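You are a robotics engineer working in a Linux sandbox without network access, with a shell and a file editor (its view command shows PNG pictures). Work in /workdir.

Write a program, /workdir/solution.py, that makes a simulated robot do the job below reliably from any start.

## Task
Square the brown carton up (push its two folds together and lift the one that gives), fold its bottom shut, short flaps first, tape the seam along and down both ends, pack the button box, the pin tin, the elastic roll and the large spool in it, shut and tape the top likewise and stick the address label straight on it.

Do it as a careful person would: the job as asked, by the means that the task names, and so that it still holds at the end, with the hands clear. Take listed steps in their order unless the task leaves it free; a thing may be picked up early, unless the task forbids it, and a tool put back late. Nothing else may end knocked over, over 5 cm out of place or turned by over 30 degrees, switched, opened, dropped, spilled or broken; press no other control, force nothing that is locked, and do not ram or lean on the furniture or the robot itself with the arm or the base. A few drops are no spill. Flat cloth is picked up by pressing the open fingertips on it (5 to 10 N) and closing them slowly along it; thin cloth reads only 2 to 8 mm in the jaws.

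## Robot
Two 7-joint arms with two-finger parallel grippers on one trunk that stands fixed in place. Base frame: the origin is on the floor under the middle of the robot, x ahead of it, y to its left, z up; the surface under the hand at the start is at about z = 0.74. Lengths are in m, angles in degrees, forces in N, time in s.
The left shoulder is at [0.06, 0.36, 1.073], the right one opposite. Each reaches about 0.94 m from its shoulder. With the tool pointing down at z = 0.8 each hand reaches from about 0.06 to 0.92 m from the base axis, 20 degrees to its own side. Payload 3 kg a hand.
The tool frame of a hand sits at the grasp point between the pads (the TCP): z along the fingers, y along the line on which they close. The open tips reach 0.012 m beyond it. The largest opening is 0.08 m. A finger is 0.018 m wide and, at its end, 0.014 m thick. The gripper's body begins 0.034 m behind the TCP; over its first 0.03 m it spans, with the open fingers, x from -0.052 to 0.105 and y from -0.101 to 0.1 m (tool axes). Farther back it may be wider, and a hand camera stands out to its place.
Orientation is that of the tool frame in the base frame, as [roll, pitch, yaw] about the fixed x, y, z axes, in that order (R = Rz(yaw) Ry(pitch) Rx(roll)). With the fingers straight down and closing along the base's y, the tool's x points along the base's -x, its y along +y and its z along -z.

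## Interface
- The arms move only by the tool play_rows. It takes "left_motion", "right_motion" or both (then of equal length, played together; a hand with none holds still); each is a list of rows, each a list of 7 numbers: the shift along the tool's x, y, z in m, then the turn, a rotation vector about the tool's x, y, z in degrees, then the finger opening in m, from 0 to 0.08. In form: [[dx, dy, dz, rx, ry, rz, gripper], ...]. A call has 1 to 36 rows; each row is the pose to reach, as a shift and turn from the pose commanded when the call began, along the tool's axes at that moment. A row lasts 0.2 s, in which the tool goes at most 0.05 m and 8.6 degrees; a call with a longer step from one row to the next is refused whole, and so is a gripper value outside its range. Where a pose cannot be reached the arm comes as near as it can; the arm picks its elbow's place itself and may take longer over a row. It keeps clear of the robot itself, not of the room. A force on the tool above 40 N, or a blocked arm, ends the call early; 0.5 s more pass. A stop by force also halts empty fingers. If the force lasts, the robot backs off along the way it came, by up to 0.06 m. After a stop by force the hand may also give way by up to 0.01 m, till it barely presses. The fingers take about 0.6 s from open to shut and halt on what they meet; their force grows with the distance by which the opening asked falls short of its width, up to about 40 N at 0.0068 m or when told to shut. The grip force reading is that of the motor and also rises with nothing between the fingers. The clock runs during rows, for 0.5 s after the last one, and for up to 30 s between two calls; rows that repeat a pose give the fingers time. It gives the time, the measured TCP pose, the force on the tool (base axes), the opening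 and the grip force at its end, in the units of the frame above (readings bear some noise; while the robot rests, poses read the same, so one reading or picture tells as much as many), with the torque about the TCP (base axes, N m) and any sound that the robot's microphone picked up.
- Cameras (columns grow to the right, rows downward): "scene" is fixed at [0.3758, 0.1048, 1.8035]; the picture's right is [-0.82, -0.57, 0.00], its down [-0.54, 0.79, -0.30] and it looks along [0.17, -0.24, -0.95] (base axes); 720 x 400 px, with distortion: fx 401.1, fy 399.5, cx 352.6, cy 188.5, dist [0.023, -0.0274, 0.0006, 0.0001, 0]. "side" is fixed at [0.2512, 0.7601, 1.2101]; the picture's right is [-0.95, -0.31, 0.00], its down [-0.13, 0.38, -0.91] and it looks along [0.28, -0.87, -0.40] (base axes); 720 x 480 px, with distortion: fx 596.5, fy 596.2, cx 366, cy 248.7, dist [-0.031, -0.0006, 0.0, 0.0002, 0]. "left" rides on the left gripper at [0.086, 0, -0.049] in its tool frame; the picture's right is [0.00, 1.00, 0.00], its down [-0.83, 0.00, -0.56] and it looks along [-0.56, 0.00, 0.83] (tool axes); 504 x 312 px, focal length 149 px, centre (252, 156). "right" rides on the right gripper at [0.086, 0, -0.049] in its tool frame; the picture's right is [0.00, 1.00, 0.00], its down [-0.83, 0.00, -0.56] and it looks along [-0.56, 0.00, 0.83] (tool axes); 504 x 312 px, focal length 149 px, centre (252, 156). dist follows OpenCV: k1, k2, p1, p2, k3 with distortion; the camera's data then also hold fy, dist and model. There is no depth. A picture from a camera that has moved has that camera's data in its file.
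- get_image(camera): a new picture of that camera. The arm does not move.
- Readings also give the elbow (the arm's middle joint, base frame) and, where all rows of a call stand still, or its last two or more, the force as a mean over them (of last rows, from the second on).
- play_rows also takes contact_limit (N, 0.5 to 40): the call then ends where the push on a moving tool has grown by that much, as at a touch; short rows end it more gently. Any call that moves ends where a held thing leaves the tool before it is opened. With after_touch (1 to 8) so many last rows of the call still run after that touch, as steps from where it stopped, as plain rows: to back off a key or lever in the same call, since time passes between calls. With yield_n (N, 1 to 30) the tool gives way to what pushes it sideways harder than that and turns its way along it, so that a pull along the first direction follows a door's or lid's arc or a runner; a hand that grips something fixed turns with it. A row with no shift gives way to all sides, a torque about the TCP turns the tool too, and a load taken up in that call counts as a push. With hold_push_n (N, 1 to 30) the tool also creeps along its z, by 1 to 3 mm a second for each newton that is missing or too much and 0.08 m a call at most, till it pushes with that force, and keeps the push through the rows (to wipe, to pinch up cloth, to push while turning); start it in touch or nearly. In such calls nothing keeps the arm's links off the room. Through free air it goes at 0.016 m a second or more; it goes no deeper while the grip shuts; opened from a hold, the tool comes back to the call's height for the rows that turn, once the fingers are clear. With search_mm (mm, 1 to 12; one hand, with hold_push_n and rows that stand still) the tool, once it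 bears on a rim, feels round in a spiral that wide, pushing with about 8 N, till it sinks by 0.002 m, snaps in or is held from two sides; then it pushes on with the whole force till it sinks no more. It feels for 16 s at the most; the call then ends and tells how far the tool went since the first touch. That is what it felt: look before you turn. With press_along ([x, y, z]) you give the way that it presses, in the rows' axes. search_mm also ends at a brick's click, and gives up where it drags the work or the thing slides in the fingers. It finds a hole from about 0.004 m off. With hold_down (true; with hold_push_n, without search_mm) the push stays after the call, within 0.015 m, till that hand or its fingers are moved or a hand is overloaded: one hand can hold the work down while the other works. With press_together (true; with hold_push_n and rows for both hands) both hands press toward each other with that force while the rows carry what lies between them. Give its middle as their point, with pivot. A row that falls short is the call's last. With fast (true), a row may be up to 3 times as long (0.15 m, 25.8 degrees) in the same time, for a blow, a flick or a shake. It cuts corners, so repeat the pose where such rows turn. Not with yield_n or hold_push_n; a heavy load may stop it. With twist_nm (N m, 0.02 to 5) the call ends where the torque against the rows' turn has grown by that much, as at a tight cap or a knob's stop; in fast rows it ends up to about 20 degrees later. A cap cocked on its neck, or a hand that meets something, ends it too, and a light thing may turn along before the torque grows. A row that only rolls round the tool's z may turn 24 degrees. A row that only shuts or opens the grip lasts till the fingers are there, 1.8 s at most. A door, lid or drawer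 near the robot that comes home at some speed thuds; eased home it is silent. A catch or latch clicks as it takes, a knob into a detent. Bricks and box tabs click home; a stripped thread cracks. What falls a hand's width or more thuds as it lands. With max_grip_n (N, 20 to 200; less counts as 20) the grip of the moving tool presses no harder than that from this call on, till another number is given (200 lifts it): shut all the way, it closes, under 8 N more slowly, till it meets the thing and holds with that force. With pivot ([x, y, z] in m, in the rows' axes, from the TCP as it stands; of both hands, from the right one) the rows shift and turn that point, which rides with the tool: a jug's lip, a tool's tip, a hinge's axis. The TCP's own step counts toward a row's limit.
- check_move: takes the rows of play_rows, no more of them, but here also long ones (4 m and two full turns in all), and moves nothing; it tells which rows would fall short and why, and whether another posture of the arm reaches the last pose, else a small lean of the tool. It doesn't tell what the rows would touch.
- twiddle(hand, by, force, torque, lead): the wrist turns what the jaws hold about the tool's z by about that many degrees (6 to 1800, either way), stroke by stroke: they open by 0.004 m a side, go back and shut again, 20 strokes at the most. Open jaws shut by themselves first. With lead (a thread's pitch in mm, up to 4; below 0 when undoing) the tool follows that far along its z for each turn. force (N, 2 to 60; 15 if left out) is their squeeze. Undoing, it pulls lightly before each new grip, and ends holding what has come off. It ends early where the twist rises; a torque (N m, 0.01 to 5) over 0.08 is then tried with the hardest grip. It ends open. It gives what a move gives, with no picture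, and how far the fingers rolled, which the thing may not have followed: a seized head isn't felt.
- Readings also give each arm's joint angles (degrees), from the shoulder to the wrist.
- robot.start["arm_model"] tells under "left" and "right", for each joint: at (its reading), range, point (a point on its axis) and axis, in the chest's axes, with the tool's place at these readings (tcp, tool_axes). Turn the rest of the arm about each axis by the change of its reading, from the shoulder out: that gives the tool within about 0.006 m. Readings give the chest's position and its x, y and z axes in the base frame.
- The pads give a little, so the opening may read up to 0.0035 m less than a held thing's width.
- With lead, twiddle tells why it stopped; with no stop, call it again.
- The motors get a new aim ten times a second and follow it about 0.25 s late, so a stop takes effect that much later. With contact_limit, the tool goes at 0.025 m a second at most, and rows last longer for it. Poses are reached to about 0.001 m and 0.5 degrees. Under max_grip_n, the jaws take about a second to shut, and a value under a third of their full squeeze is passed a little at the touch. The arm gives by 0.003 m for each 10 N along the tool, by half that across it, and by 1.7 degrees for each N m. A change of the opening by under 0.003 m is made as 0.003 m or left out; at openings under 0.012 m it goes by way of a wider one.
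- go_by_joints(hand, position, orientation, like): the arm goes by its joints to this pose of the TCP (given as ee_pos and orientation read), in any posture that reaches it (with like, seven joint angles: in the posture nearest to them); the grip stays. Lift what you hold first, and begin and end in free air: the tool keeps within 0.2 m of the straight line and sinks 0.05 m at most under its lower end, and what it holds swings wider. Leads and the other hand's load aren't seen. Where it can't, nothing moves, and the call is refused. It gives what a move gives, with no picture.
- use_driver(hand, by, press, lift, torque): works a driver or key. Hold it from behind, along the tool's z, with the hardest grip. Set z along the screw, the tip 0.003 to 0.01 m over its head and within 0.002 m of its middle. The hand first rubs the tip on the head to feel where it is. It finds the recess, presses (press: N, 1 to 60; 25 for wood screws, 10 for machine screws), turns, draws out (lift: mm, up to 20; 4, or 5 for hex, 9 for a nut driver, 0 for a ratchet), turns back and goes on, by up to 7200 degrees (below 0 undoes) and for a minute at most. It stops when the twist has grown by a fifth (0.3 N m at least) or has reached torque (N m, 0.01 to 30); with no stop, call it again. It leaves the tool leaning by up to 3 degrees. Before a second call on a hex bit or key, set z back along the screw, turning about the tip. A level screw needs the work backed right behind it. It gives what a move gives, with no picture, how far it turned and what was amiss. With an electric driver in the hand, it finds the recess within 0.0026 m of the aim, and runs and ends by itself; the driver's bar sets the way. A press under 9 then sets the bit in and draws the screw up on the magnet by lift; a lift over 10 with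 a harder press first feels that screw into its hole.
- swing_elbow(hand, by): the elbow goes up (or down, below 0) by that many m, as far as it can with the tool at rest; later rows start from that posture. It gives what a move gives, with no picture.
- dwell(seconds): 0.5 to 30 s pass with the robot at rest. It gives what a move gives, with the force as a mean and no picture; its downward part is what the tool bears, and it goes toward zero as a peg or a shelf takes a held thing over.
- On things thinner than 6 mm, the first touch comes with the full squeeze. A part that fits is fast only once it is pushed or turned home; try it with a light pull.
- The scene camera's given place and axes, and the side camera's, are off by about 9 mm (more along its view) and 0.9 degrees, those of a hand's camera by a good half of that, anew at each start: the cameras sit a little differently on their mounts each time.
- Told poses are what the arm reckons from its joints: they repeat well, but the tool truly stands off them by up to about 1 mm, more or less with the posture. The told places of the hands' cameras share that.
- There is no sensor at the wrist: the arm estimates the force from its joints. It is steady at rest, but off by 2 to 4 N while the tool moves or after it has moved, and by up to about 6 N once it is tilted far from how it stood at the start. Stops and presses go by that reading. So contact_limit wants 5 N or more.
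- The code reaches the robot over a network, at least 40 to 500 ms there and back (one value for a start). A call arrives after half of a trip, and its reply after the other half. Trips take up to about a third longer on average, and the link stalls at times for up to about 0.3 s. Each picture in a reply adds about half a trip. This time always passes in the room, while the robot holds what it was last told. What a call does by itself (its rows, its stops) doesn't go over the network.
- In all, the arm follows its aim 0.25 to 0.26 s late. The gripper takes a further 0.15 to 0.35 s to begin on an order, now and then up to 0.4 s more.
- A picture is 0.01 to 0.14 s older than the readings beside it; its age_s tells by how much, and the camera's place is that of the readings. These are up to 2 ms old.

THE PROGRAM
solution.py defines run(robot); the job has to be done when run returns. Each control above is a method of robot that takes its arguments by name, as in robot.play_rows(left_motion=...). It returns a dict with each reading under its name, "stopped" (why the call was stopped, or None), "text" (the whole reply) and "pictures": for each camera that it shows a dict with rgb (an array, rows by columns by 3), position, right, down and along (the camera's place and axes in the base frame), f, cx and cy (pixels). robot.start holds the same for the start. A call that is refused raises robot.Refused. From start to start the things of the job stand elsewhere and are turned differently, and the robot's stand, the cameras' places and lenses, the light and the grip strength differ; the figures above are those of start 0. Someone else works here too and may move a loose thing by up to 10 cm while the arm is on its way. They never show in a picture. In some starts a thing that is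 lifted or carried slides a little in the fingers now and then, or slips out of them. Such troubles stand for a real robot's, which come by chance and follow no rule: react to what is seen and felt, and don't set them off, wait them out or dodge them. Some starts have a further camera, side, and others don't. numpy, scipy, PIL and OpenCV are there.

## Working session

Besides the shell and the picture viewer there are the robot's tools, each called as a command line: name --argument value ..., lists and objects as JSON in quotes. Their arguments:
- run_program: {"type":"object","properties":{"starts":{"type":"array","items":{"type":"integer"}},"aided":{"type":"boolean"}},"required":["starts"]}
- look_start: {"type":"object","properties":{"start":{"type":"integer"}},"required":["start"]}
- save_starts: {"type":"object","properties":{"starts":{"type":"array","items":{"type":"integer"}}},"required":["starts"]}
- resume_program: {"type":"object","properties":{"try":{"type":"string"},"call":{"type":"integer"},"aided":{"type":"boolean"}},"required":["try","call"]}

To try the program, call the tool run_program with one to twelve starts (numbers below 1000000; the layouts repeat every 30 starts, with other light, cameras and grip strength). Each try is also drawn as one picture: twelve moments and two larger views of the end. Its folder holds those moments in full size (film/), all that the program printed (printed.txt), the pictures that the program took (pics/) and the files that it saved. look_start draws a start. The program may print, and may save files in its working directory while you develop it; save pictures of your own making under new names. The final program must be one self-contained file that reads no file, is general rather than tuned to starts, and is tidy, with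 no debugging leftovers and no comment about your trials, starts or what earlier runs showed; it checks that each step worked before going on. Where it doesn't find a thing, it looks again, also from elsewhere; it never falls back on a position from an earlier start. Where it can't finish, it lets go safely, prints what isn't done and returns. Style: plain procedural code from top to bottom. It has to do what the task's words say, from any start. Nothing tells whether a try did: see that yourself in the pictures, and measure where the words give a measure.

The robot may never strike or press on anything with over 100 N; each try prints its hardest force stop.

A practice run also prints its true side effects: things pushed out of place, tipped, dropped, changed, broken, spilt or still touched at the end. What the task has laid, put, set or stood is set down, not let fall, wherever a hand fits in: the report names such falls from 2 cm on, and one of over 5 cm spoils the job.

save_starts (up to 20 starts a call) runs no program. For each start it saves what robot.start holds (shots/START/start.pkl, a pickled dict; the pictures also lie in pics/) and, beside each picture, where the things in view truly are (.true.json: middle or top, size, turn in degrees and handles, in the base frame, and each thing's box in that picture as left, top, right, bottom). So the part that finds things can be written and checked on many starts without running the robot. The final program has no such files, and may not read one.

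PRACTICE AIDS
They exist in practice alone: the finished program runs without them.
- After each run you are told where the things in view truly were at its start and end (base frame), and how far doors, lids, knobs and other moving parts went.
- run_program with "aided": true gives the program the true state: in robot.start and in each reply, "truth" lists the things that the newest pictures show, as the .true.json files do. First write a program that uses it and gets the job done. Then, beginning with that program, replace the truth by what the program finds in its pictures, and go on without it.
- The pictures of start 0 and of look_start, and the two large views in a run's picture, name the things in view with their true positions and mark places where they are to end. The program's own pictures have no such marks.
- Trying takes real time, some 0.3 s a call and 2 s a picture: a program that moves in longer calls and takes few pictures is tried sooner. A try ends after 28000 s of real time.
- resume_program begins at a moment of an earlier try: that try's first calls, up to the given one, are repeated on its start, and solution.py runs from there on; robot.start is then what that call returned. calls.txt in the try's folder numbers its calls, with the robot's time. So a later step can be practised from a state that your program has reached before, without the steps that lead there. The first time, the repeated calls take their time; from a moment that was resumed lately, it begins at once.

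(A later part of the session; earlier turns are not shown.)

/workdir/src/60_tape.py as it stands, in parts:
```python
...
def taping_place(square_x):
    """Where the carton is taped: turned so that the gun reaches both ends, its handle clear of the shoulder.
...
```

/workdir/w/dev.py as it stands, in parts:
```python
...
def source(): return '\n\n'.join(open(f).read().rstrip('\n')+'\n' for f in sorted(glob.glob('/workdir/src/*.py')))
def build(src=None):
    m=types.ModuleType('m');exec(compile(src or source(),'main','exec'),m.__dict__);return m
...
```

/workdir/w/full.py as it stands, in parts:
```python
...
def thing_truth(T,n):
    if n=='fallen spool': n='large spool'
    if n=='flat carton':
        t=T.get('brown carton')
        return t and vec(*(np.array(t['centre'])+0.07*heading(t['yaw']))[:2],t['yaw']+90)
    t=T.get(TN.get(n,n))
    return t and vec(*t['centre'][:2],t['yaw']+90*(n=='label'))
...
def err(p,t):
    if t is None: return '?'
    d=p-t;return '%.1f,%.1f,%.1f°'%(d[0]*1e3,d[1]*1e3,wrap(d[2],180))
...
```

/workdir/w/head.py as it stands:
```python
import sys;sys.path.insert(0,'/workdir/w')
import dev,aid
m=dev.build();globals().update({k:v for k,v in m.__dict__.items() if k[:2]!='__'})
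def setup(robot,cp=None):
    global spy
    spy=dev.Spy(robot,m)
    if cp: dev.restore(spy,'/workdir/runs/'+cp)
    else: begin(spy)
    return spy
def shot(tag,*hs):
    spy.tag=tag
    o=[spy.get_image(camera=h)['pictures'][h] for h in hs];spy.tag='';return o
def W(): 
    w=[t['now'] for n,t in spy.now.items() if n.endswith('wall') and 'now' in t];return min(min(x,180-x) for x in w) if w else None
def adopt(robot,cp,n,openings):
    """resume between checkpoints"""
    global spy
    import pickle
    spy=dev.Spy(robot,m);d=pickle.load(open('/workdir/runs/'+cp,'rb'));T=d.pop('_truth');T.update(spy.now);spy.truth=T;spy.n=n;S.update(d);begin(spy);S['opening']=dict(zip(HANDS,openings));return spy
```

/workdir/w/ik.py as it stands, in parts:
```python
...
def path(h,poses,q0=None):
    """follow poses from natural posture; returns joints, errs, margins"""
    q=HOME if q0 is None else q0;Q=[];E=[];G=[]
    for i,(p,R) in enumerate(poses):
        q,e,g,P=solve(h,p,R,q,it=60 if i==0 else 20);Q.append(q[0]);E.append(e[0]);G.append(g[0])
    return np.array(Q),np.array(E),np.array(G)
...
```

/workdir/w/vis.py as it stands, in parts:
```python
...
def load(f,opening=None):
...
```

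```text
truly, at the end (base frame, m): brown carton middle [0.641, -0.184, 0.742], turned -110.0 degrees; button box middle [0.496, 0.102, 0.76], turned -87.0 degrees; brown carton inside top [0.599, -0.169, 0.813], turned -110.0 degrees; pin tin middle [0.496, -0.002, 0.758], turned -95.0 degrees; elastic roll middle [0.584, 0.102, 0.76], turned -90.0 degrees; large spool middle [0.584, -0.002, 0.776], turned -90.0 degrees; address label middle [0.743, 0.065, 0.815], turned -100.0 degrees; brown carton back wall middle [0.594, -0.316, 0.751], turned to 178.0 degrees (shut 90.0, open 0.0); brown carton back top flap middle [0.675, -0.345, 0.751], turned to 0.0 degrees (shut 90.0, open 0.0); notions board middle [0.54, 0.05, 0.744], turned -90.0 degrees; brown carton back bottom flap middle [0.512, -0.286, 0.751], turned to 0.0 degrees (shut 90.0, open 0.0); brown carton right bottom flap middle [0.506, -0.316, 0.744], turned to -0.0 degrees (shut 90.0, open 0.0); brown carton front top flap middle [0.722, -0.213, 0.742], turned to 0.0 degrees (shut 90.0, open 0.0); brown carton left wall middle [0.651, -0.156, 0.748], turned to 2.0 degrees (shut 90.0, open 0.0); brown carton left top flap middle [0.729, -0.183, 0.748], turned to 0.0 degrees (shut 90.0, open 0.0); brown carton front bottom flap middle [0.56, -0.155, 0.742], turned to 0.0 degrees (shut 90.0, open 0.0)
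truly, parts that move: brown carton back bottom flap turns from 90 (shut) to 0 (open) degrees: 0 at the start, 0 to 0 on the way, 0 at the end; brown carton right bottom flap turns from 90 (shut) to 0 (open) degrees: -0 at the start, -0 to -0 on the way, -0 at the end; brown carton back wall turns from 90 (shut) to 0 (open) degrees: 178 at the start, 178 to 178 on the way, 178 at the end; brown carton front bottom flap turns from 90 (shut) to 0 (open) degrees: 0 at the start, 0 to 0 on the way, 0 at the end; brown carton left bottom flap turns from 90 (shut) to 0 (open) degrees: 0 at the start, 0 to 0 on the way, 0 at the end; brown carton left wall turns from 90 (shut) to 0 (open) degrees: 2 at the start, 2 to 2 on the way, 2 at the end; brown carton back top flap turns from 90 (shut) to 0 (open) degrees: 0 at the start, 0 to 0 on the way, 0 at the end; brown carton front top flap turns from 90 (shut) to 0 (open) degrees: 0 at the start, 0 to 0 on the way, 0 at the end
Traceback (most recent call last):
  File "solution.py", line 2, in run
    def run(robot): full.go_on(robot,fix=False)
                    ~~~~~~~~~~^^^^^^^^^^^^^^^^^
  File "/workdir/w/full.py", line 50, in go_on
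    if i==0: dev.log('   SURVEY edge %.3f '%S['edge'],' | '.join(n+' '+err(S[n],thing_truth(spy.truth,n)) for n in list(m.THINGS)[:8]),{k:S[k] for k in('flat spot','spot','tape spot')})
                                                      ~~~~~~~~~~^^^^^^^^^^^^^^^^^^^^^^^^^^^^^^^^^^^^^^^^^^^^^^^^^^^^^^^^^^^^^^^^^^^^^^
  File "/workdir/w/full.py", line 50, in <genexpr>
    if i==0: dev.log('   SURVEY edge %.3f '%S['edge'],' | '.join(n+' '+err(S[n],thing_truth(spy.truth,n)) for n in list(m.THINGS)[:8]),{k:S[k] for k in('flat spot','spot','tape spot')})
                                                                           ~^^^
KeyError: 'gun, plate on the left'

start 59: the program crashed; ended at 24 s after 15 calls; force stops 0; side effects: none; picture: runs/098_start59/film.png
truly, at the start (base frame, m): brown carton middle [0.617, -0.158, 0.742], turned -83.0 degrees; button box middle [0.502, 0.186, 0.76], turned -82.0 degrees; brown carton inside top [0.573, -0.163, 0.813], turned -83.0 degrees; pin tin middle [0.512, 0.082, 0.758], turned -90.0 degrees; elastic roll middle [0.59, 0.193, 0.76], turned -85.0 degrees; large spool middle [0.599, 0.09, 0.776], turned -85.0 degrees; address label middle [0.778, 0.068, 0.815], turned -85.0 degrees; brown carton left bottom flap middle [0.532, -0.138, 0.748], turned to 0.0 degrees (shut 90.0, open 0.0); brown carton front bottom flap middle [0.532, -0.168, 0.742], turned to 0.0 degrees (shut 90.0, open 0.0); brown carton back bottom flap middle [0.549, -0.307, 0.751], turned to 0.0 degrees (shut 90.0, open 0.0); brown carton left wall middle [0.614, -0.128, 0.748], turned to 2.0 degrees (shut 90.0, open 0.0); grey cardigan middle [0.795, 0.259, 0.768], its own corners (two of the hem, then the upper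 outer ends) [[0.803, 0.333, 0.743], [0.865, 0.18, 0.743], [0.794, 0.205, 0.745], [0.738, 0.261, 0.742]], the middle of its top edge [0.853, 0.287, 0.742], 16% lying open; brown carton back wall middle [0.634, -0.297, 0.751], turned to 178.0 degrees (shut 90.0, open 0.0); notions board middle [0.551, 0.138, 0.744], turned -85.0 degrees; brown carton left top flap middle [0.696, -0.118, 0.748], turned to 0.0 degrees (shut 90.0, open 0.0); brown carton front top flap middle [0.703, -0.147, 0.742], turned to 0.0 degrees (shut 90.0, open 0.0)
truly, at the end (base frame, m): brown carton middle [0.617, -0.158, 0.742], turned -83.0 degrees; button box middle [0.502, 0.186, 0.76], turned -82.0 degrees; brown carton inside top [0.573, -0.163, 0.813], turned -83.0 degrees; pin tin middle [0.512, 0.082, 0.758], turned -90.0 degrees; elastic roll middle [0.59, 0.193, 0.76], turned -85.0 degrees; large spool middle [0.599, 0.09, 0.776], turned -85.0 degrees; address label middle [0.778, 0.068, 0.815], turned -85.0 degrees; brown carton back wall middle [0.634, -0.297, 0.751], turned to 178.0 degrees (shut 90.0, open 0.0); brown carton back bottom flap middle [0.549, -0.307, 0.751], turned to 0.0 degrees (shut 90.0, open 0.0); brown carton back top flap middle [0.72, -0.286, 0.751], turned to 0.0 degrees (shut 90.0, open 0.0); notions board middle [0.551, 0.138, 0.744], turned -85.0 degrees; brown carton front bottom flap middle [0.532, -0.168, 0.742], turned to 0.0 degrees (shut 90.0, open 0.0); brown carton left wall middle [0.614, -0.128, 0.748], turned to 2.0 degrees (shut 90.0, open 0.0); brown carton front top flap middle [0.703, -0.147, 0.742], turned to 0.0 degrees (shut 90.0, open 0.0); brown carton left bottom flap middle [0.532, -0.138, 0.748], turned to 0.0 degrees (shut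 90.0, open 0.0); brown carton left top flap middle [0.696, -0.118, 0.748], turned to 0.0 degrees (shut 90.0, open 0.0)
truly, parts that move: brown carton left bottom flap turns from 90 (shut) to 0 (open) degrees: 0 at the start, 0 to 0 on the way, 0 at the end; brown carton front bottom flap turns from 90 (shut) to 0 (open) degrees: 0 at the start, 0 to 0 on the way, 0 at the end; brown carton back bottom flap turns from 90 (shut) to 0 (open) degrees: 0 at the start, 0 to 0 on the way, 0 at the end; brown carton left wall turns from 90 (shut) to 0 (open) degrees: 2 at the start, 2 to 2 on the way, 2 at the end; brown carton back wall turns from 90 (shut) to 0 (open) degrees: 178 at the start, 178 to 178 on the way, 178 at the end; brown carton left top flap turns from 90 (shut) to 0 (open) degrees: 0 at the start, 0 to 0 on the way, 0 at the end; brown carton front top flap turns from 90 (shut) to 0 (open) degrees: 0 at the start, 0 to 0 on the way, 0 at the end; brown carton back top flap turns from 90 (shut) to 0 (open) degrees: 0 at the start, 0 to 0 on the way, 0 at the end
Traceback (most recent call last):
  File "solution.py", line 2, in run
    def run(robot): full.go_on(robot,fix=False)
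                    ~~~~~~~~~~^^^^^^^^^^^^^^^^^
  File "/workdir/w/full.py", line 50, in go_on
    if i==0: dev.log('   SURVEY edge %.3f '%S['edge'],' | '.join(n+' '+err(S[n],thing_truth(spy.truth,n)) for n in list(m.THINGS)[:8]),{k:S[k] for k in('flat spot','spot','tape spot')})
                                                      ~~~~~~~~~~^^^^^^^^^^^^^^^^^^^^^^^^^^^^^^^^^^^^^^^^^^^^^^^^^^^^^^^^^^^^^^^^^^^^^^
  File "/workdir/w/full.py", line 50, in <genexpr>
    if i==0: dev.log('   SURVEY edge %.3f '%S['edge'],' | '.join(n+' '+err(S[n],thing_truth(spy.truth,n)) for n in list(m.THINGS)[:8]),{k:S[k] for k in('flat spot','spot','tape spot')})
                                                                           ~^^^
KeyError: 'gun, plate on the left'
```

```bash
cd /workdir; sed -i "s/for n in list(m.THINGS)\[:8\])/for n in (*m.AREAS,*m.ITEMS))/" w/full.py; grep -c "m.AREAS" w/full.py; python - <<'E'
import sys,pickle;sys.path.insert(0,'/workdir/w')
import full
m=full.m;d=pickle.load(open('runs/096_start52/cp_1.pkl','rb'));m.S.update(d)
print(' | '.join(n+' '+full.err(m.S[n],full.thing_truth(d['_truth'],n)) for n in (*m.AREAS,*m.ITEMS)));print(m.taping_place(0.601),m.taping_place(0.579))
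E
python -m pyflakes --version 2>/dev/null; python - <<'E'
import sys,ast,builtins;sys.path.insert(0,'/workdir/w');import dev
src=dev.source();t=ast.parse(src);m=dev.build()
stores={n.id for n in ast.walk(t) if isinstance(n,ast.Name) and not isinstance(n.ctx,ast.Load)}|{a.arg for n in ast.walk(t) if isinstance(n,ast.arguments) for a in n.args+n.kwonlyargs+[x for x in(n.vararg,n.kwarg) if x]}|{n.name for n in ast.walk(t) if isinstance(n,(ast.FunctionDef,ast.ExceptHandler))}
loads={n.id for n in ast.walk(t) if isinstance(n,ast.Name) and isinstance(n.ctx,ast.Load)}
print('undefined',loads-stores-set(m.__dict__)-set(dir(builtins)));print('unused',{k for k in m.__dict__ if k[:2]!='__'}-loads);print([i for i,l in enumerate(src.split('\n')) if len(l)>120])
E
```

```text
1
flat carton 0.9,-0.2,0.8° | tape gun 0.6,3.8,3.4° | label 1.3,0.7,-0.2° | board 0.7,0.4,-0.0° | button box 0.5,0.8,0.1° | pin tin 0.6,0.2,0.1° | elastic roll 0.5,0.8,-0.5° | large spool 0.7,0.8,-0.1°
[ 0.585  -0.2496  4.4444] [ 0.585  -0.2496 -1.6667]
undefined set()
unused {'run'}
[]
```

run_program --starts '[48,50,52,68,70,72,74,75,56,57]' --aided true

```text
start 48: the program ran to its end; ended at 490 s after 236 calls; force stops 0; side effects: none; picture: runs/099_start48/film.png
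truly, at the start (base frame, m): brown carton middle [0.671, -0.06, 0.742], turned -85.0 degrees; button box middle [0.61, 0.268, 0.76], turned -176.0 degrees; brown carton inside top [0.627, -0.064, 0.813], turned -85.0 degrees; pin tin middle [0.506, 0.267, 0.758], turned 176.0 degrees; elastic roll middle [0.611, 0.181, 0.76], turned -179.0 degrees; large spool middle [0.507, 0.179, 0.776], turned -179.0 degrees; address label middle [0.804, 0.121, 0.815], turned -68.0 degrees; brown carton back wall middle [0.684, -0.199, 0.751], turned to 178.0 degrees (shut 90.0, open 0.0); brown carton back bottom flap middle [0.598, -0.207, 0.751], turned to 0.0 degrees (shut 90.0, open 0.0); notions board middle [0.559, 0.224, 0.744], turned -179.0 degrees; brown carton front bottom flap middle [0.585, -0.068, 0.742], turned to 0.0 degrees (shut 90.0, open 0.0); brown carton left wall middle [0.668, -0.03, 0.748], turned to 2.0 degrees (shut 90.0, open 0.0); brown carton left bottom flap middle [0.586, -0.037, 0.748], turned to 0.0 degrees (shut 90.0, open 0.0); brown carton back top flap middle [0.77, -0.191, 0.751], turned to 0.0 degrees (shut 90.0, open 0.0); brown carton front top flap middle [0.757, -0.052, 0.742], turned to 0.0 degrees (shut 90.0, open 0.0); brown carton left top flap middle [0.75, -0.022, 0.748], turned to 0.0 degrees (shut 90.0, open 0.0)
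truly, at the end (base frame, m): brown carton middle [0.552, -0.121, 0.792], turned 0.0 degrees; button box middle [0.593, 0.243, 0.76], turned -173.0 degrees; brown carton inside top [0.552, -0.192, 0.748], turned 0.0 degrees; pin tin middle [0.506, 0.267, 0.758], turned 176.0 degrees; elastic roll middle [0.613, 0.18, 0.76], turned -179.0 degrees; large spool middle [0.507, 0.179, 0.776], turned -179.0 degrees; address label middle [0.804, 0.121, 0.815], turned -68.0 degrees; notions board middle [0.559, 0.224, 0.744], turned -179.0 degrees; grey cardigan middle [0.795, 0.359, 0.768], its own corners (two of the hem, then the upper outer ends) [[0.803, 0.433, 0.743], [0.865, 0.28, 0.743], [0.794, 0.304, 0.745], [0.738, 0.361, 0.742]], the middle of its top edge [0.853, 0.386, 0.742], 16% lying open; label feeder middle [0.828, 0.131, 0.777], turned -68.0 degrees; brown carton front top flap middle [0.553, -0.085, 0.844], turned to -88.3 degrees (shut 90.0, open 0.0); brown carton back top flap middle [0.556, -0.3, 0.844], turned to -88.8 degrees (shut 90.0, open 0.0); red tape gun middle [0.685, -0.485, 0.769], turned 23.0 degrees; brown carton back wall middle [0.557, -0.264, 0.792], turned to 92.2 degrees (shut 90.0, open 0.0); brown carton left top flap middle [0.453, -0.192, 0.875], turned to 0.3 degrees (shut 90.0, open 0.0); brown carton right top flap middle [0.656, -0.193, 0.875], turned to -0.0 degrees (shut 90.0, open 0.0)
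truly, parts that move: brown carton back wall turns from 90 (shut) to 0 (open) degrees: 178 at the start, 45 to 178 on the way, 92.2 at the end; brown carton back bottom flap turns from 90 (shut) to 0 (open) degrees: 0 at the start, 0 to 90.4 on the way, 90 at the end; brown carton front bottom flap turns from 90 (shut) to 0 (open) degrees: 0 at the start, 0 to 90.3 on the way, 90.2 at the end; brown carton left wall turns from 90 (shut) to 0 (open) degrees: 2 at the start, 2 to 135 on the way, 87.8 at the end; brown carton left bottom flap turns from 90 (shut) to 0 (open) degrees: 0 at the start, 0 to 148.6 on the way, 89.9 at the end; brown carton back top flap turns from 90 (shut) to 0 (open) degrees: 0 at the start, -152.5 to 2 on the way, -88.8 at the end; brown carton front top flap turns from 90 (shut) to 0 (open) degrees: 0 at the start, -151.5 to 1.1 on the way, -88.3 at the end; brown carton left top flap turns from 90 (shut) to 0 (open) degrees: 0 at the start, 0 to 0.3 on the way, 0.3 at the end
TROUBLE in packing call 234 : the button box does not come between the fingers ['pack_all:1679', 'pack:1505', 'take_item:1464']
cps {1: 15, 2: 48, 3: 61, 4: 114, 5: 169, 6: 190} t=489

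start 50: the program ran to its end; ended at 835 s after 385 calls; force stops 0; side effects: np carton back top is still touched; np carton front top is still touched; button box was let fall 2 cm into its place; pin tin was let fall 3 cm into its place; elastic roll was let fall 3 cm into its place; picture: runs/099_start50/film.png
truly, at the start (base frame, m): brown carton middle [0.48, -0.15, 0.742], turned -90.0 degrees; button box middle [0.508, 0.111, 0.76], turned 168.0 degrees; brown carton inside top [0.435, -0.15, 0.813], turned -90.0 degrees; pin tin middle [0.408, 0.138, 0.758], turned 160.0 degrees; elastic roll middle [0.486, 0.026, 0.76], turned 165.0 degrees; large spool middle [0.386, 0.053, 0.776], turned 165.0 degrees; address label middle [0.619, 0.07, 0.815], turned -90.0 degrees; brown carton back top flap middle [0.566, -0.29, 0.751], turned to 0.0 degrees (shut 90.0, open 0.0); carton leaflet middle [0.85, -0.27, 0.873], turned -90.0 degrees; brown carton back wall middle [0.48, -0.29, 0.751], turned to 178.0 degrees (shut 90.0, open 0.0); grey cardigan middle [0.645, 0.309, 0.768], its own corners (two of the hem, then the upper outer ends) [[0.653, 0.383, 0.743], [0.715, 0.23, 0.743], [0.644, 0.254, 0.745], [0.588, 0.311, 0.742]], the middle of its top edge [0.703, 0.336, 0.742], 16% lying open; brown carton front top flap middle [0.566, -0.15, 0.742], turned to 0.0 degrees (shut 90.0, open 0.0); label feeder middle [0.645, 0.07, 0.777], turned -90.0 degrees; brown carton left top flap middle [0.562, -0.12, 0.748], turned to 0.0 degrees (shut 90.0, open 0.0); notions board middle [0.447, 0.082, 0.744], turned 165.0 degrees; red tape gun middle [0.51, -0.52, 0.769], turned 10.0 degrees
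truly, at the end (base frame, m): brown carton middle [0.514, -0.129, 0.792], turned 15.0 degrees; button box middle [0.589, -0.172, 0.759], turned -164.0 degrees; brown carton inside top [0.533, -0.199, 0.748], turned 15.0 degrees; pin tin middle [0.474, -0.204, 0.757], turned -164.0 degrees; elastic roll middle [0.54, -0.224, 0.755], turned 160.0 degrees; large spool middle [0.526, -0.173, 0.771], turned -179.0 degrees; address label middle [0.619, 0.07, 0.815], turned -90.0 degrees; brown carton left top flap middle [0.469, -0.216, 0.839], turned to 89.6 degrees (shut 90.0, open 0.0); brown carton front top flap middle [0.523, -0.164, 0.844], turned to 88.3 degrees (shut 90.0, open 0.0); brown carton back top flap middle [0.543, -0.234, 0.844], turned to 88.5 degrees (shut 90.0, open 0.0); brown carton left wall middle [0.435, -0.225, 0.792], turned to 89.6 degrees (shut 90.0, open 0.0); brown carton left bottom flap middle [0.469, -0.216, 0.745], turned to 89.7 degrees (shut 90.0, open 0.0); brown carton back wall middle [0.552, -0.268, 0.792], turned to 90.4 degrees (shut 90.0, open 0.0); brown carton right top flap middle [0.597, -0.182, 0.839], turned to 89.6 degrees (shut 90.0, open 0.0); brown carton front bottom flap middle [0.523, -0.164, 0.742], turned to 90.0 degrees (shut 90.0, open 0.0); brown carton back bottom flap middle [0.543, -0.234, 0.742], turned to 90.0 degrees (shut 90.0, open 0.0)
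truly, parts that move: brown carton back top flap turns from 90 (shut) to 0 (open) degrees: 0 at the start, -147.3 to 90.3 on the way, 88.5 at the end; brown carton back wall turns from 90 (shut) to 0 (open) degrees: 178 at the start, 45 to 178 on the way, 90.4 at the end; brown carton front top flap turns from 90 (shut) to 0 (open) degrees: 0 at the start, -157.3 to 90.3 on the way, 88.3 at the end; brown carton left top flap turns from 90 (shut) to 0 (open) degrees: 0 at the start, 0 to 145.4 on the way, 89.6 at the end; brown carton back bottom flap turns from 90 (shut) to 0 (open) degrees: 0 at the start, -1.2 to 90.7 on the way, 90 at the end; brown carton front bottom flap turns from 90 (shut) to 0 (open) degrees: 0 at the start, -0.1 to 90.7 on the way, 90 at the end; brown carton left bottom flap turns from 90 (shut) to 0 (open) degrees: 0 at the start, 0 to 151.5 on the way, 89.7 at the end; brown carton left wall turns from 90 (shut) to 0 (open) degrees: 2 at the start, 2 to 135 on the way, 89.6 at the end
TROUBLE in taping its top call 383 : the tape gun is not to be seen ['<lambda>:1721', 'tape_shut:1647', 'bring_gun:1285']
cps {1: 15, 2: 48, 3: 61, 4: 112, 5: 166, 6: 187, 7: 280, 8: 314, 9: 364} t=826

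start 52: the program ran to its end; ended at 1272 s after 572 calls; force stops 0; side effects: button box was let fall 3 cm into its place; pin tin was let fall 4 cm into its place; elastic roll was let fall 2 cm into its place; picture: runs/099_start52/film.png
truly, at the start (base frame, m): brown carton middle [0.544, -0.264, 0.742], turned -103.0 degrees; button box middle [0.446, 0.052, 0.76], turned -87.0 degrees; brown carton inside top [0.501, -0.254, 0.813], turned -103.0 degrees; pin tin middle [0.446, -0.052, 0.758], turned -95.0 degrees; elastic roll middle [0.534, 0.052, 0.76], turned -90.0 degrees; large spool middle [0.534, -0.052, 0.776], turned -90.0 degrees; address label middle [0.701, 0.019, 0.815], turned -118.0 degrees; notions board middle [0.49, 0.0, 0.744], turned -90.0 degrees; grey cardigan middle [0.695, 0.209, 0.768], its own corners (two of the hem, then the upper outer ends) [[0.703, 0.283, 0.743], [0.765, 0.13, 0.743], [0.694, 0.155, 0.745], [0.638, 0.211, 0.742]], the middle of its top edge [0.753, 0.237, 0.742], 16% lying open; brown carton back wall middle [0.513, -0.401, 0.751], turned to 178.0 degrees (shut 90.0, open 0.0); brown carton back top flap middle [0.597, -0.42, 0.751], turned to 0.0 degrees (shut 90.0, open 0.0); brown carton right wall middle [0.507, -0.43, 0.744], turned to 2.0 degrees (shut 90.0, open 0.0); brown carton right top flap middle [0.587, -0.448, 0.744], turned to -0.0 degrees (shut 90.0, open 0.0); label feeder middle [0.724, 0.006, 0.777], turned -118.0 degrees; brown carton back bottom flap middle [0.429, -0.381, 0.751], turned to 0.0 degrees (shut 90.0, open 0.0); brown carton right bottom flap middle [0.426, -0.412, 0.744], turned to -0.0 degrees (shut 90.0, open 0.0)
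truly, at the end (base frame, m): brown carton middle [0.609, -0.182, 0.792], turned 9.0 degrees; button box middle [0.676, -0.233, 0.759], turned 10.0 degrees; brown carton inside top [0.62, -0.253, 0.748], turned 9.0 degrees; pin tin middle [0.563, -0.251, 0.757], turned -170.0 degrees; elastic roll middle [0.622, -0.281, 0.755], turned -85.0 degrees; large spool middle [0.615, -0.232, 0.771], turned -82.0 degrees; address label middle [0.701, 0.019, 0.815], turned -118.0 degrees; red tape gun middle [0.575, -0.634, 0.769], turned -4.0 degrees; notions board middle [0.49, 0.0, 0.744], turned -90.0 degrees; label feeder middle [0.724, 0.006, 0.777], turned -118.0 degrees; grey cardigan middle [0.695, 0.209, 0.768], its own corners (two of the hem, then the upper outer ends) [[0.703, 0.283, 0.743], [0.765, 0.13, 0.743], [0.694, 0.155, 0.745], [0.638, 0.211, 0.742]], the middle of its top edge [0.753, 0.237, 0.742], 16% lying open; brown carton front top flap middle [0.615, -0.217, 0.843], turned to 90.3 degrees (shut 90.0, open 0.0); brown carton back top flap middle [0.627, -0.289, 0.843], turned to 90.1 degrees (shut 90.0, open 0.0); brown carton back wall middle [0.632, -0.324, 0.792], turned to 90.4 degrees (shut 90.0, open 0.0); orange shorts middle [0.675, -0.844, 0.782], its own corners (two of the hem, then the upper outer ends) [[0.627, -0.817, 0.741], [0.662, -0.901, 0.741], [0.714, -0.869, 0.744], [0.712, -0.819, 0.741]], the middle of its top edge [0.749, -0.825, 0.742], 19% lying open; brown carton left top flap middle [0.555, -0.263, 0.839], turned to 90.0 degrees (shut 90.0, open 0.0)
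truly, parts that move: brown carton back wall turns from 90 (shut) to 0 (open) degrees: 178 at the start, 45.5 to 178 on the way, 90.4 at the end; brown carton back top flap turns from 90 (shut) to 0 (open) degrees: 0 at the start, -153.4 to 90.3 on the way, 90.1 at the end; brown carton right wall turns from 90 (shut) to 0 (open) degrees: 2 at the start, 2 to 134.5 on the way, 89.6 at the end; brown carton right top flap turns from 90 (shut) to 0 (open) degrees: -0 at the start, -0 to 145 on the way, 90 at the end; brown carton back bottom flap turns from 90 (shut) to 0 (open) degrees: 0 at the start, -0.2 to 90.4 on the way, 90 at the end; brown carton right bottom flap turns from 90 (shut) to 0 (open) degrees: -0 at the start, -0 to 149.8 on the way, 89.7 at the end; brown carton front bottom flap turns from 90 (shut) to 0 (open) degrees: 0 at the start, -0.1 to 90.4 on the way, 90 at the end; brown carton left bottom flap turns from 90 (shut) to 0 (open) degrees: 0 at the start, 0 to 146.6 on the way, 89.7 at the end
TROUBLE in taping its top call 570 : the tape does not cover the seam ['<lambda>:1721', 'tape_shut:1659']
cps {1: 15, 2: 48, 3: 61, 4: 112, 5: 169, 6: 190, 7: 273, 8: 307, 9: 357} t=1270

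start 68: the program ran to its end; ended at 996 s after 441 calls; force stops 0; side effects: button box was let fall 2 cm into its place; pin tin was let fall 3 cm into its place; elastic roll was let fall 4 cm into its place; picture: runs/099_start68/film.png
truly, at the start (base frame, m): brown carton middle [0.57, -0.191, 0.742], turned -67.0 degrees; button box middle [0.446, 0.102, 0.76], turned -87.0 degrees; brown carton inside top [0.529, -0.208, 0.813], turned -67.0 degrees; pin tin middle [0.446, -0.002, 0.758], turned -95.0 degrees; elastic roll middle [0.534, 0.102, 0.76], turned -90.0 degrees; large spool middle [0.534, -0.002, 0.776], turned -90.0 degrees; address label middle [0.645, 0.021, 0.815], turned -92.0 degrees; brown carton back bottom flap middle [0.544, -0.353, 0.751], turned to 0.0 degrees (shut 90.0, open 0.0); brown carton back wall middle [0.624, -0.32, 0.751], turned to 178.0 degrees (shut 90.0, open 0.0); brown carton front bottom flap middle [0.49, -0.224, 0.742], turned to 0.0 degrees (shut 90.0, open 0.0); red tape gun middle [0.549, -0.558, 0.769], turned 10.0 degrees; brown carton left bottom flap middle [0.483, -0.194, 0.748], turned to 0.0 degrees (shut 90.0, open 0.0); brown carton back top flap middle [0.704, -0.287, 0.751], turned to 0.0 degrees (shut 90.0, open 0.0); grey cardigan middle [0.695, 0.259, 0.768], its own corners (two of the hem, then the upper outer ends) [[0.703, 0.333, 0.743], [0.765, 0.18, 0.743], [0.694, 0.205, 0.745], [0.638, 0.261, 0.742]], the middle of its top edge [0.753, 0.287, 0.742], 16% lying open; brown carton left wall middle [0.559, -0.163, 0.748], turned to 2.0 degrees (shut 90.0, open 0.0); label feeder middle [0.671, 0.02, 0.777], turned -92.0 degrees
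truly, at the end (base frame, m): brown carton middle [0.552, -0.136, 0.792], turned 12.0 degrees; button box middle [0.624, -0.182, 0.759], turned 13.0 degrees; brown carton inside top [0.567, -0.206, 0.748], turned 12.0 degrees; pin tin middle [0.507, -0.211, 0.757], turned -169.0 degrees; elastic roll middle [0.57, -0.233, 0.755], turned -76.0 degrees; large spool middle [0.563, -0.186, 0.771], turned -77.0 degrees; address label middle [0.576, -0.203, 0.845], turned -77.0 degrees; red tape gun middle [0.548, -0.558, 0.769], turned 11.0 degrees; notions board middle [0.49, 0.05, 0.744], turned -90.0 degrees; label feeder middle [0.671, 0.019, 0.777], turned -92.0 degrees; grey cardigan middle [0.695, 0.259, 0.768], its own corners (two of the hem, then the upper outer ends) [[0.703, 0.333, 0.743], [0.765, 0.18, 0.743], [0.694, 0.205, 0.745], [0.638, 0.261, 0.742]], the middle of its top edge [0.753, 0.287, 0.742], 16% lying open; brown carton front top flap middle [0.559, -0.171, 0.843], turned to 90.3 degrees (shut 90.0, open 0.0); brown carton back top flap middle [0.576, -0.241, 0.843], turned to 90.2 degrees (shut 90.0, open 0.0); brown carton back wall middle [0.584, -0.276, 0.792], turned to 90.9 degrees (shut 90.0, open 0.0); brown carton left top flap middle [0.503, -0.22, 0.839], turned to 89.9 degrees (shut 90.0, open 0.0); orange shorts middle [0.675, -0.794, 0.782], its own corners (two of the hem, then the upper outer ends) [[0.627, -0.767, 0.741], [0.662, -0.851, 0.741], [0.713, -0.819, 0.744], [0.712, -0.769, 0.741]], the middle of its top edge [0.749, -0.775, 0.742], 19% lying open
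truly, parts that move: brown carton back bottom flap turns from 90 (shut) to 0 (open) degrees: 0 at the start, -0.5 to 90.4 on the way, 90 at the end; brown carton back wall turns from 90 (shut) to 0 (open) degrees: 178 at the start, 45 to 178 on the way, 90.9 at the end; brown carton front bottom flap turns from 90 (shut) to 0 (open) degrees: 0 at the start, 0 to 90.4 on the way, 90 at the end; brown carton left bottom flap turns from 90 (shut) to 0 (open) degrees: 0 at the start, 0 to 152.9 on the way, 89.7 at the end; brown carton back top flap turns from 90 (shut) to 0 (open) degrees: 0 at the start, -153.8 to 90.3 on the way, 90.2 at the end; brown carton left wall turns from 90 (shut) to 0 (open) degrees: 2 at the start, 2 to 135 on the way, 89.1 at the end; brown carton front top flap turns from 90 (shut) to 0 (open) degrees: 0 at the start, -149.2 to 90.3 on the way, 90.3 at the end; brown carton left top flap turns from 90 (shut) to 0 (open) degrees: 0 at the start, 0 to 144.6 on the way, 89.9 at the end
cps {1: 15, 2: 48, 3: 61, 4: 113, 5: 168, 6: 189, 7: 273, 8: 307, 9: 357, 10: 409, 11: 441} t=996

start 70: the program ran to its end; ended at 1059 s after 450 calls; force stops 0; side effects: button box was let fall 3 cm into its place; pin tin was let fall 4 cm into its place; elastic roll was let fall 4 cm into its place; picture: runs/099_start70/film.png
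truly, at the start (base frame, m): brown carton middle [0.548, -0.129, 0.742], turned -68.0 degrees; button box middle [0.445, 0.289, 0.76], turned -103.0 degrees; brown carton inside top [0.506, -0.145, 0.813], turned -68.0 degrees; pin tin middle [0.416, 0.189, 0.758], turned -111.0 degrees; elastic roll middle [0.53, 0.265, 0.76], turned -106.0 degrees; large spool middle [0.501, 0.165, 0.776], turned -106.0 degrees; address label middle [0.703, 0.114, 0.815], turned -78.0 degrees; notions board middle [0.473, 0.227, 0.744], turned -106.0 degrees; label feeder middle [0.729, 0.119, 0.777], turned -78.0 degrees; grey cardigan middle [0.695, 0.359, 0.768], its own corners (two of the hem, then the upper outer ends) [[0.703, 0.433, 0.743], [0.765, 0.28, 0.743], [0.694, 0.305, 0.745], [0.638, 0.361, 0.742]], the middle of its top edge [0.752, 0.387, 0.742], 16% lying open; brown carton back wall middle [0.6, -0.259, 0.751], turned to 178.0 degrees (shut 90.0, open 0.0); brown carton left wall middle [0.537, -0.101, 0.748], turned to 2.0 degrees (shut 90.0, open 0.0); brown carton back bottom flap middle [0.519, -0.291, 0.751], turned to 0.0 degrees (shut 90.0, open 0.0); brown carton left bottom flap middle [0.46, -0.131, 0.748], turned to 0.0 degrees (shut 90.0, open 0.0); brown carton front bottom flap middle [0.468, -0.161, 0.742], turned to 0.0 degrees (shut 90.0, open 0.0); brown carton back top flap middle [0.68, -0.226, 0.751], turned to 0.0 degrees (shut 90.0, open 0.0)
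truly, at the end (base frame, m): brown carton middle [0.545, -0.138, 0.792], turned 10.0 degrees; button box middle [0.616, -0.189, 0.759], turned 10.0 degrees; brown carton inside top [0.557, -0.209, 0.748], turned 10.0 degrees; pin tin middle [0.499, -0.205, 0.757], turned -171.0 degrees; elastic roll middle [0.56, -0.231, 0.755], turned -96.0 degrees; large spool middle [0.551, -0.185, 0.771], turned -95.0 degrees; address label middle [0.56, -0.208, 0.845], turned -80.0 degrees; red tape gun middle [0.565, -0.443, 0.769], turned -10.0 degrees; notions board middle [0.473, 0.227, 0.744], turned -106.0 degrees; orange shorts middle [0.675, -0.694, 0.782], its own corners (two of the hem, then the upper outer ends) [[0.627, -0.667, 0.741], [0.662, -0.751, 0.741], [0.713, -0.719, 0.744], [0.712, -0.669, 0.741]], the middle of its top edge [0.749, -0.675, 0.742], 19% lying open; label feeder middle [0.729, 0.119, 0.777], turned -78.0 degrees; brown carton front top flap middle [0.551, -0.173, 0.843], turned to 90.3 degrees (shut 90.0, open 0.0); brown carton back top flap middle [0.565, -0.244, 0.843], turned to 90.2 degrees (shut 90.0, open 0.0); brown carton back wall middle [0.571, -0.279, 0.792], turned to 91.0 degrees (shut 90.0, open 0.0); brown carton left top flap middle [0.493, -0.219, 0.839], turned to 89.9 degrees (shut 90.0, open 0.0); brown carton right top flap middle [0.624, -0.198, 0.839], turned to 89.9 degrees (shut 90.0, open 0.0)
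truly, parts that move: brown carton back wall turns from 90 (shut) to 0 (open) degrees: 178 at the start, 45 to 178 on the way, 91 at the end; brown carton left wall turns from 90 (shut) to 0 (open) degrees: 2 at the start, 2 to 135 on the way, 89 at the end; brown carton back bottom flap turns from 90 (shut) to 0 (open) degrees: 0 at the start, -0.3 to 90.5 on the way, 90 at the end; brown carton left bottom flap turns from 90 (shut) to 0 (open) degrees: 0 at the start, 0 to 152.7 on the way, 89.7 at the end; brown carton front bottom flap turns from 90 (shut) to 0 (open) degrees: 0 at the start, 0 to 90.4 on the way, 90 at the end; brown carton back top flap turns from 90 (shut) to 0 (open) degrees: 0 at the start, -153.6 to 90.4 on the way, 90.2 at the end; brown carton left top flap turns from 90 (shut) to 0 (open) degrees: 0 at the start, 0 to 145.7 on the way, 89.9 at the end; brown carton front top flap turns from 90 (shut) to 0 (open) degrees: 0 at the start, -150.3 to 90.3 on the way, 90.3 at the end
cps {1: 15, 2: 48, 3: 61, 4: 113, 5: 173, 6: 194, 7: 278, 8: 312, 9: 363, 10: 418, 11: 450} t=1058

start 72: the program ran to its end; ended at 819 s after 362 calls; force stops 1, the hardest at 46 N; side effects: np carton back top is still touched; np carton front top is still touched; button box was let fall 3 cm into its place; pin tin was let fall 4 cm into its place; elastic roll was let fall 4 cm into its place; picture: runs/099_start72/film.png
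truly, at the start (base frame, m): brown carton middle [0.714, -0.152, 0.742], turned -109.0 degrees; button box middle [0.596, 0.152, 0.76], turned -87.0 degrees; brown carton inside top [0.672, -0.137, 0.813], turned -109.0 degrees; pin tin middle [0.596, 0.048, 0.758], turned -95.0 degrees; elastic roll middle [0.684, 0.152, 0.76], turned -90.0 degrees; large spool middle [0.684, 0.048, 0.776], turned -90.0 degrees; address label middle [0.819, 0.07, 0.815], turned -90.0 degrees; brown carton back bottom flap middle [0.587, -0.256, 0.751], turned to 0.0 degrees (shut 90.0, open 0.0); brown carton right bottom flap middle [0.58, -0.286, 0.744], turned to -0.0 degrees (shut 90.0, open 0.0); notions board middle [0.64, 0.1, 0.744], turned -90.0 degrees; brown carton front bottom flap middle [0.632, -0.124, 0.742], turned to 0.0 degrees (shut 90.0, open 0.0); brown carton left bottom flap middle [0.646, -0.097, 0.748], turned to 0.0 degrees (shut 90.0, open 0.0); brown carton back wall middle [0.668, -0.284, 0.751], turned to 178.0 degrees (shut 90.0, open 0.0); grey cardigan middle [0.845, 0.309, 0.768], its own corners (two of the hem, then the upper outer ends) [[0.853, 0.383, 0.743], [0.915, 0.23, 0.743], [0.844, 0.255, 0.745], [0.788, 0.311, 0.742]], the middle of its top edge [0.902, 0.337, 0.742], 16% lying open; label feeder middle [0.845, 0.07, 0.777], turned -90.0 degrees; brown carton left wall middle [0.724, -0.123, 0.748], turned to 2.0 degrees (shut 90.0, open 0.0)
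truly, at the end (base frame, m): brown carton middle [0.626, -0.146, 0.793], turned -10.0 degrees; button box middle [0.675, -0.219, 0.759], turned -9.0 degrees; brown carton inside top [0.613, -0.217, 0.748], turned -10.0 degrees; pin tin middle [0.555, -0.197, 0.757], turned 168.0 degrees; elastic roll middle [0.608, -0.244, 0.755], turned -100.0 degrees; large spool middle [0.614, -0.195, 0.772], turned -54.0 degrees; address label middle [0.819, 0.07, 0.815], turned -90.0 degrees; brown carton front top flap middle [0.625, -0.153, 0.878], turned to 11.1 degrees (shut 90.0, open 0.0); brown carton back top flap middle [0.61, -0.264, 0.868], turned to 45.3 degrees (shut 90.0, open 0.0); brown carton right top flap middle [0.681, -0.23, 0.84], turned to 88.1 degrees (shut 90.0, open 0.0); brown carton back wall middle [0.606, -0.288, 0.792], turned to 92.0 degrees (shut 90.0, open 0.0); brown carton left top flap middle [0.551, -0.205, 0.843], turned to 84.4 degrees (shut 90.0, open 0.0); brown carton right wall middle [0.716, -0.235, 0.793], turned to 88.0 degrees (shut 90.0, open 0.0); brown carton back bottom flap middle [0.612, -0.253, 0.742], turned to 89.8 degrees (shut 90.0, open 0.0); brown carton right bottom flap middle [0.681, -0.23, 0.746], turned to 89.7 degrees (shut 90.0, open 0.0); brown carton front bottom flap middle [0.62, -0.181, 0.742], turned to 89.9 degrees (shut 90.0, open 0.0)
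truly, parts that move: brown carton back bottom flap turns from 90 (shut) to 0 (open) degrees: 0 at the start, -0.6 to 90.4 on the way, 89.8 at the end; brown carton right bottom flap turns from 90 (shut) to 0 (open) degrees: -0 at the start, -0 to 151.3 on the way, 89.7 at the end; brown carton front bottom flap turns from 90 (shut) to 0 (open) degrees: 0 at the start, 0 to 90.3 on the way, 89.9 at the end; brown carton left bottom flap turns from 90 (shut) to 0 (open) degrees: 0 at the start, 0 to 150.7 on the way, 89.7 at the end; brown carton back wall turns from 90 (shut) to 0 (open) degrees: 178 at the start, 46.3 to 178 on the way, 92 at the end; brown carton left wall turns from 90 (shut) to 0 (open) degrees: 2 at the start, 2 to 133.7 on the way, 88 at the end; brown carton back top flap turns from 90 (shut) to 0 (open) degrees: 0 at the start, -151 to 45.3 on the way, 45.3 at the end; brown carton front top flap turns from 90 (shut) to 0 (open) degrees: 0 at the start, -153.6 to 24.4 on the way, 11.1 at the end
TROUBLE in folding its top shut call 360 : stopped in row 20 (right hand): the force on the tool passed its limit at 46 N (the readings are from after the stop); the commanded pose is now the measured one ['<lambda>:1720', 'fold_shut:1640', 'shut_long_flaps:1118']
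cps {1: 15, 2: 47, 3: 60, 4: 113, 5: 170, 6: 191, 7: 284, 8: 318} t=818

start 74: the program ran to its end; ended at 967 s after 457 calls; force stops 0; side effects: button box was let fall 4 cm into its place; pin tin was let fall 2 cm into its place; elastic roll was let fall 2 cm into its place; picture: runs/099_start74/film.png
truly, at the start (base frame, m): brown carton middle [0.591, -0.238, 0.742], turned -26.0 degrees; button box middle [0.584, 0.124, 0.76], turned 180.0 degrees; brown carton inside top [0.571, -0.278, 0.813], turned -26.0 degrees; pin tin middle [0.48, 0.13, 0.758], turned 172.0 degrees; elastic roll middle [0.579, 0.036, 0.76], turned 177.0 degrees; large spool middle [0.475, 0.042, 0.776], turned 177.0 degrees; address label middle [0.704, -0.02, 0.815], turned -88.0 degrees; brown carton left bottom flap middle [0.528, -0.299, 0.748], turned to 0.0 degrees (shut 90.0, open 0.0); brown carton front bottom flap middle [0.553, -0.316, 0.742], turned to 0.1 degrees (shut 90.0, open 0.0); notions board middle [0.53, 0.083, 0.744], turned 177.0 degrees; brown carton left wall middle [0.564, -0.225, 0.748], turned to 2.0 degrees (shut 90.0, open 0.0); brown carton back bottom flap middle [0.679, -0.377, 0.751], turned to 0.0 degrees (shut 90.0, open 0.0); brown carton back wall middle [0.717, -0.299, 0.751], turned to 178.0 degrees (shut 90.0, open 0.0); brown carton left top flap middle [0.6, -0.151, 0.748], turned to 0.0 degrees (shut 90.0, open 0.0); brown carton front top flap middle [0.629, -0.161, 0.742], turned to 0.0 degrees (shut 90.0, open 0.0); brown carton back top flap middle [0.754, -0.222, 0.751], turned to -0.0 degrees (shut 90.0, open 0.0)
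truly, at the end (base frame, m): brown carton middle [0.579, -0.164, 0.792], turned 4.0 degrees; button box middle [0.643, -0.221, 0.759], turned -175.0 degrees; brown carton inside top [0.585, -0.236, 0.748], turned 4.0 degrees; pin tin middle [0.522, -0.228, 0.757], turned -177.0 degrees; elastic roll middle [0.583, -0.257, 0.755], turned 134.0 degrees; large spool middle [0.583, -0.21, 0.771], turned -134.0 degrees; address label middle [0.584, -0.237, 0.845], turned -86.0 degrees; notions board middle [0.53, 0.083, 0.744], turned 177.0 degrees; red tape gun middle [0.635, -0.662, 0.769], turned 15.0 degrees; label feeder middle [0.73, -0.019, 0.777], turned -88.0 degrees; grey cardigan middle [0.745, 0.209, 0.768], its own corners (two of the hem, then the upper outer ends) [[0.753, 0.283, 0.743], [0.815, 0.13, 0.743], [0.744, 0.154, 0.745], [0.688, 0.211, 0.742]], the middle of its top edge [0.803, 0.236, 0.742], 16% lying open; brown carton back top flap middle [0.588, -0.272, 0.843], turned to 90.2 degrees (shut 90.0, open 0.0); brown carton front top flap middle [0.582, -0.2, 0.843], turned to 90.3 degrees (shut 90.0, open 0.0); brown carton back wall middle [0.591, -0.307, 0.792], turned to 90.2 degrees (shut 90.0, open 0.0); brown carton left top flap middle [0.519, -0.241, 0.839], turned to 90.0 degrees (shut 90.0, open 0.0); brown carton right top flap middle [0.651, -0.231, 0.839], turned to 90.0 degrees (shut 90.0, open 0.0)
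truly, parts that move: brown carton left bottom flap turns from 90 (shut) to 0 (open) degrees: 0 at the start, 0 to 146.3 on the way, 89.7 at the end; brown carton front bottom flap turns from 90 (shut) to 0 (open) degrees: 0.1 at the start, 0.1 to 90.3 on the way, 90 at the end; brown carton left wall turns from 90 (shut) to 0 (open) degrees: 2 at the start, 2 to 134.9 on the way, 89.8 at the end; brown carton back bottom flap turns from 90 (shut) to 0 (open) degrees: 0 at the start, 0 to 90.4 on the way, 90 at the end; brown carton back wall turns from 90 (shut) to 0 (open) degrees: 178 at the start, 45.1 to 178 on the way, 90.2 at the end; brown carton left top flap turns from 90 (shut) to 0 (open) degrees: 0 at the start, 0 to 144.7 on the way, 90 at the end; brown carton front top flap turns from 90 (shut) to 0 (open) degrees: 0 at the start, -149.5 to 90.3 on the way, 90.3 at the end; brown carton back top flap turns from 90 (shut) to 0 (open) degrees: -0 at the start, -154.1 to 90.3 on the way, 90.2 at the end
cps {1: 15, 2: 48, 3: 61, 4: 111, 5: 169, 6: 190, 7: 284, 8: 319, 9: 369, 10: 425, 11: 457} t=966

start 75: the program ran to its end; ended at 1048 s after 466 calls; force stops 0; side effects: button box was let fall 3 cm into its place; pin tin was let fall 3 cm into its place; elastic roll was let fall 4 cm into its place; picture: runs/099_start75/film.png
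truly, at the start (base frame, m): brown carton middle [0.63, -0.15, 0.742], turned -90.0 degrees; button box middle [0.546, 0.152, 0.76], turned -87.0 degrees; brown carton inside top [0.585, -0.15, 0.813], turned -90.0 degrees; pin tin middle [0.546, 0.048, 0.758], turned -95.0 degrees; elastic roll middle [0.634, 0.152, 0.76], turned -90.0 degrees; large spool middle [0.634, 0.048, 0.776], turned -90.0 degrees; address label middle [0.769, 0.07, 0.815], turned -90.0 degrees; brown carton back wall middle [0.63, -0.29, 0.751], turned to 178.0 degrees (shut 90.0, open 0.0); brown carton back bottom flap middle [0.544, -0.29, 0.751], turned to 0.0 degrees (shut 90.0, open 0.0); brown carton right bottom flap middle [0.548, -0.32, 0.744], turned to -0.0 degrees (shut 90.0, open 0.0); brown carton front bottom flap middle [0.544, -0.15, 0.742], turned to 0.0 degrees (shut 90.0, open 0.0); brown carton back top flap middle [0.716, -0.29, 0.751], turned to 0.0 degrees (shut 90.0, open 0.0); brown carton left wall middle [0.63, -0.12, 0.748], turned to 2.0 degrees (shut 90.0, open 0.0); brown carton left bottom flap middle [0.548, -0.12, 0.748], turned to 0.0 degrees (shut 90.0, open 0.0); brown carton front top flap middle [0.716, -0.15, 0.742], turned to 0.0 degrees (shut 90.0, open 0.0); brown carton left top flap middle [0.712, -0.12, 0.748], turned to 0.0 degrees (shut 90.0, open 0.0)
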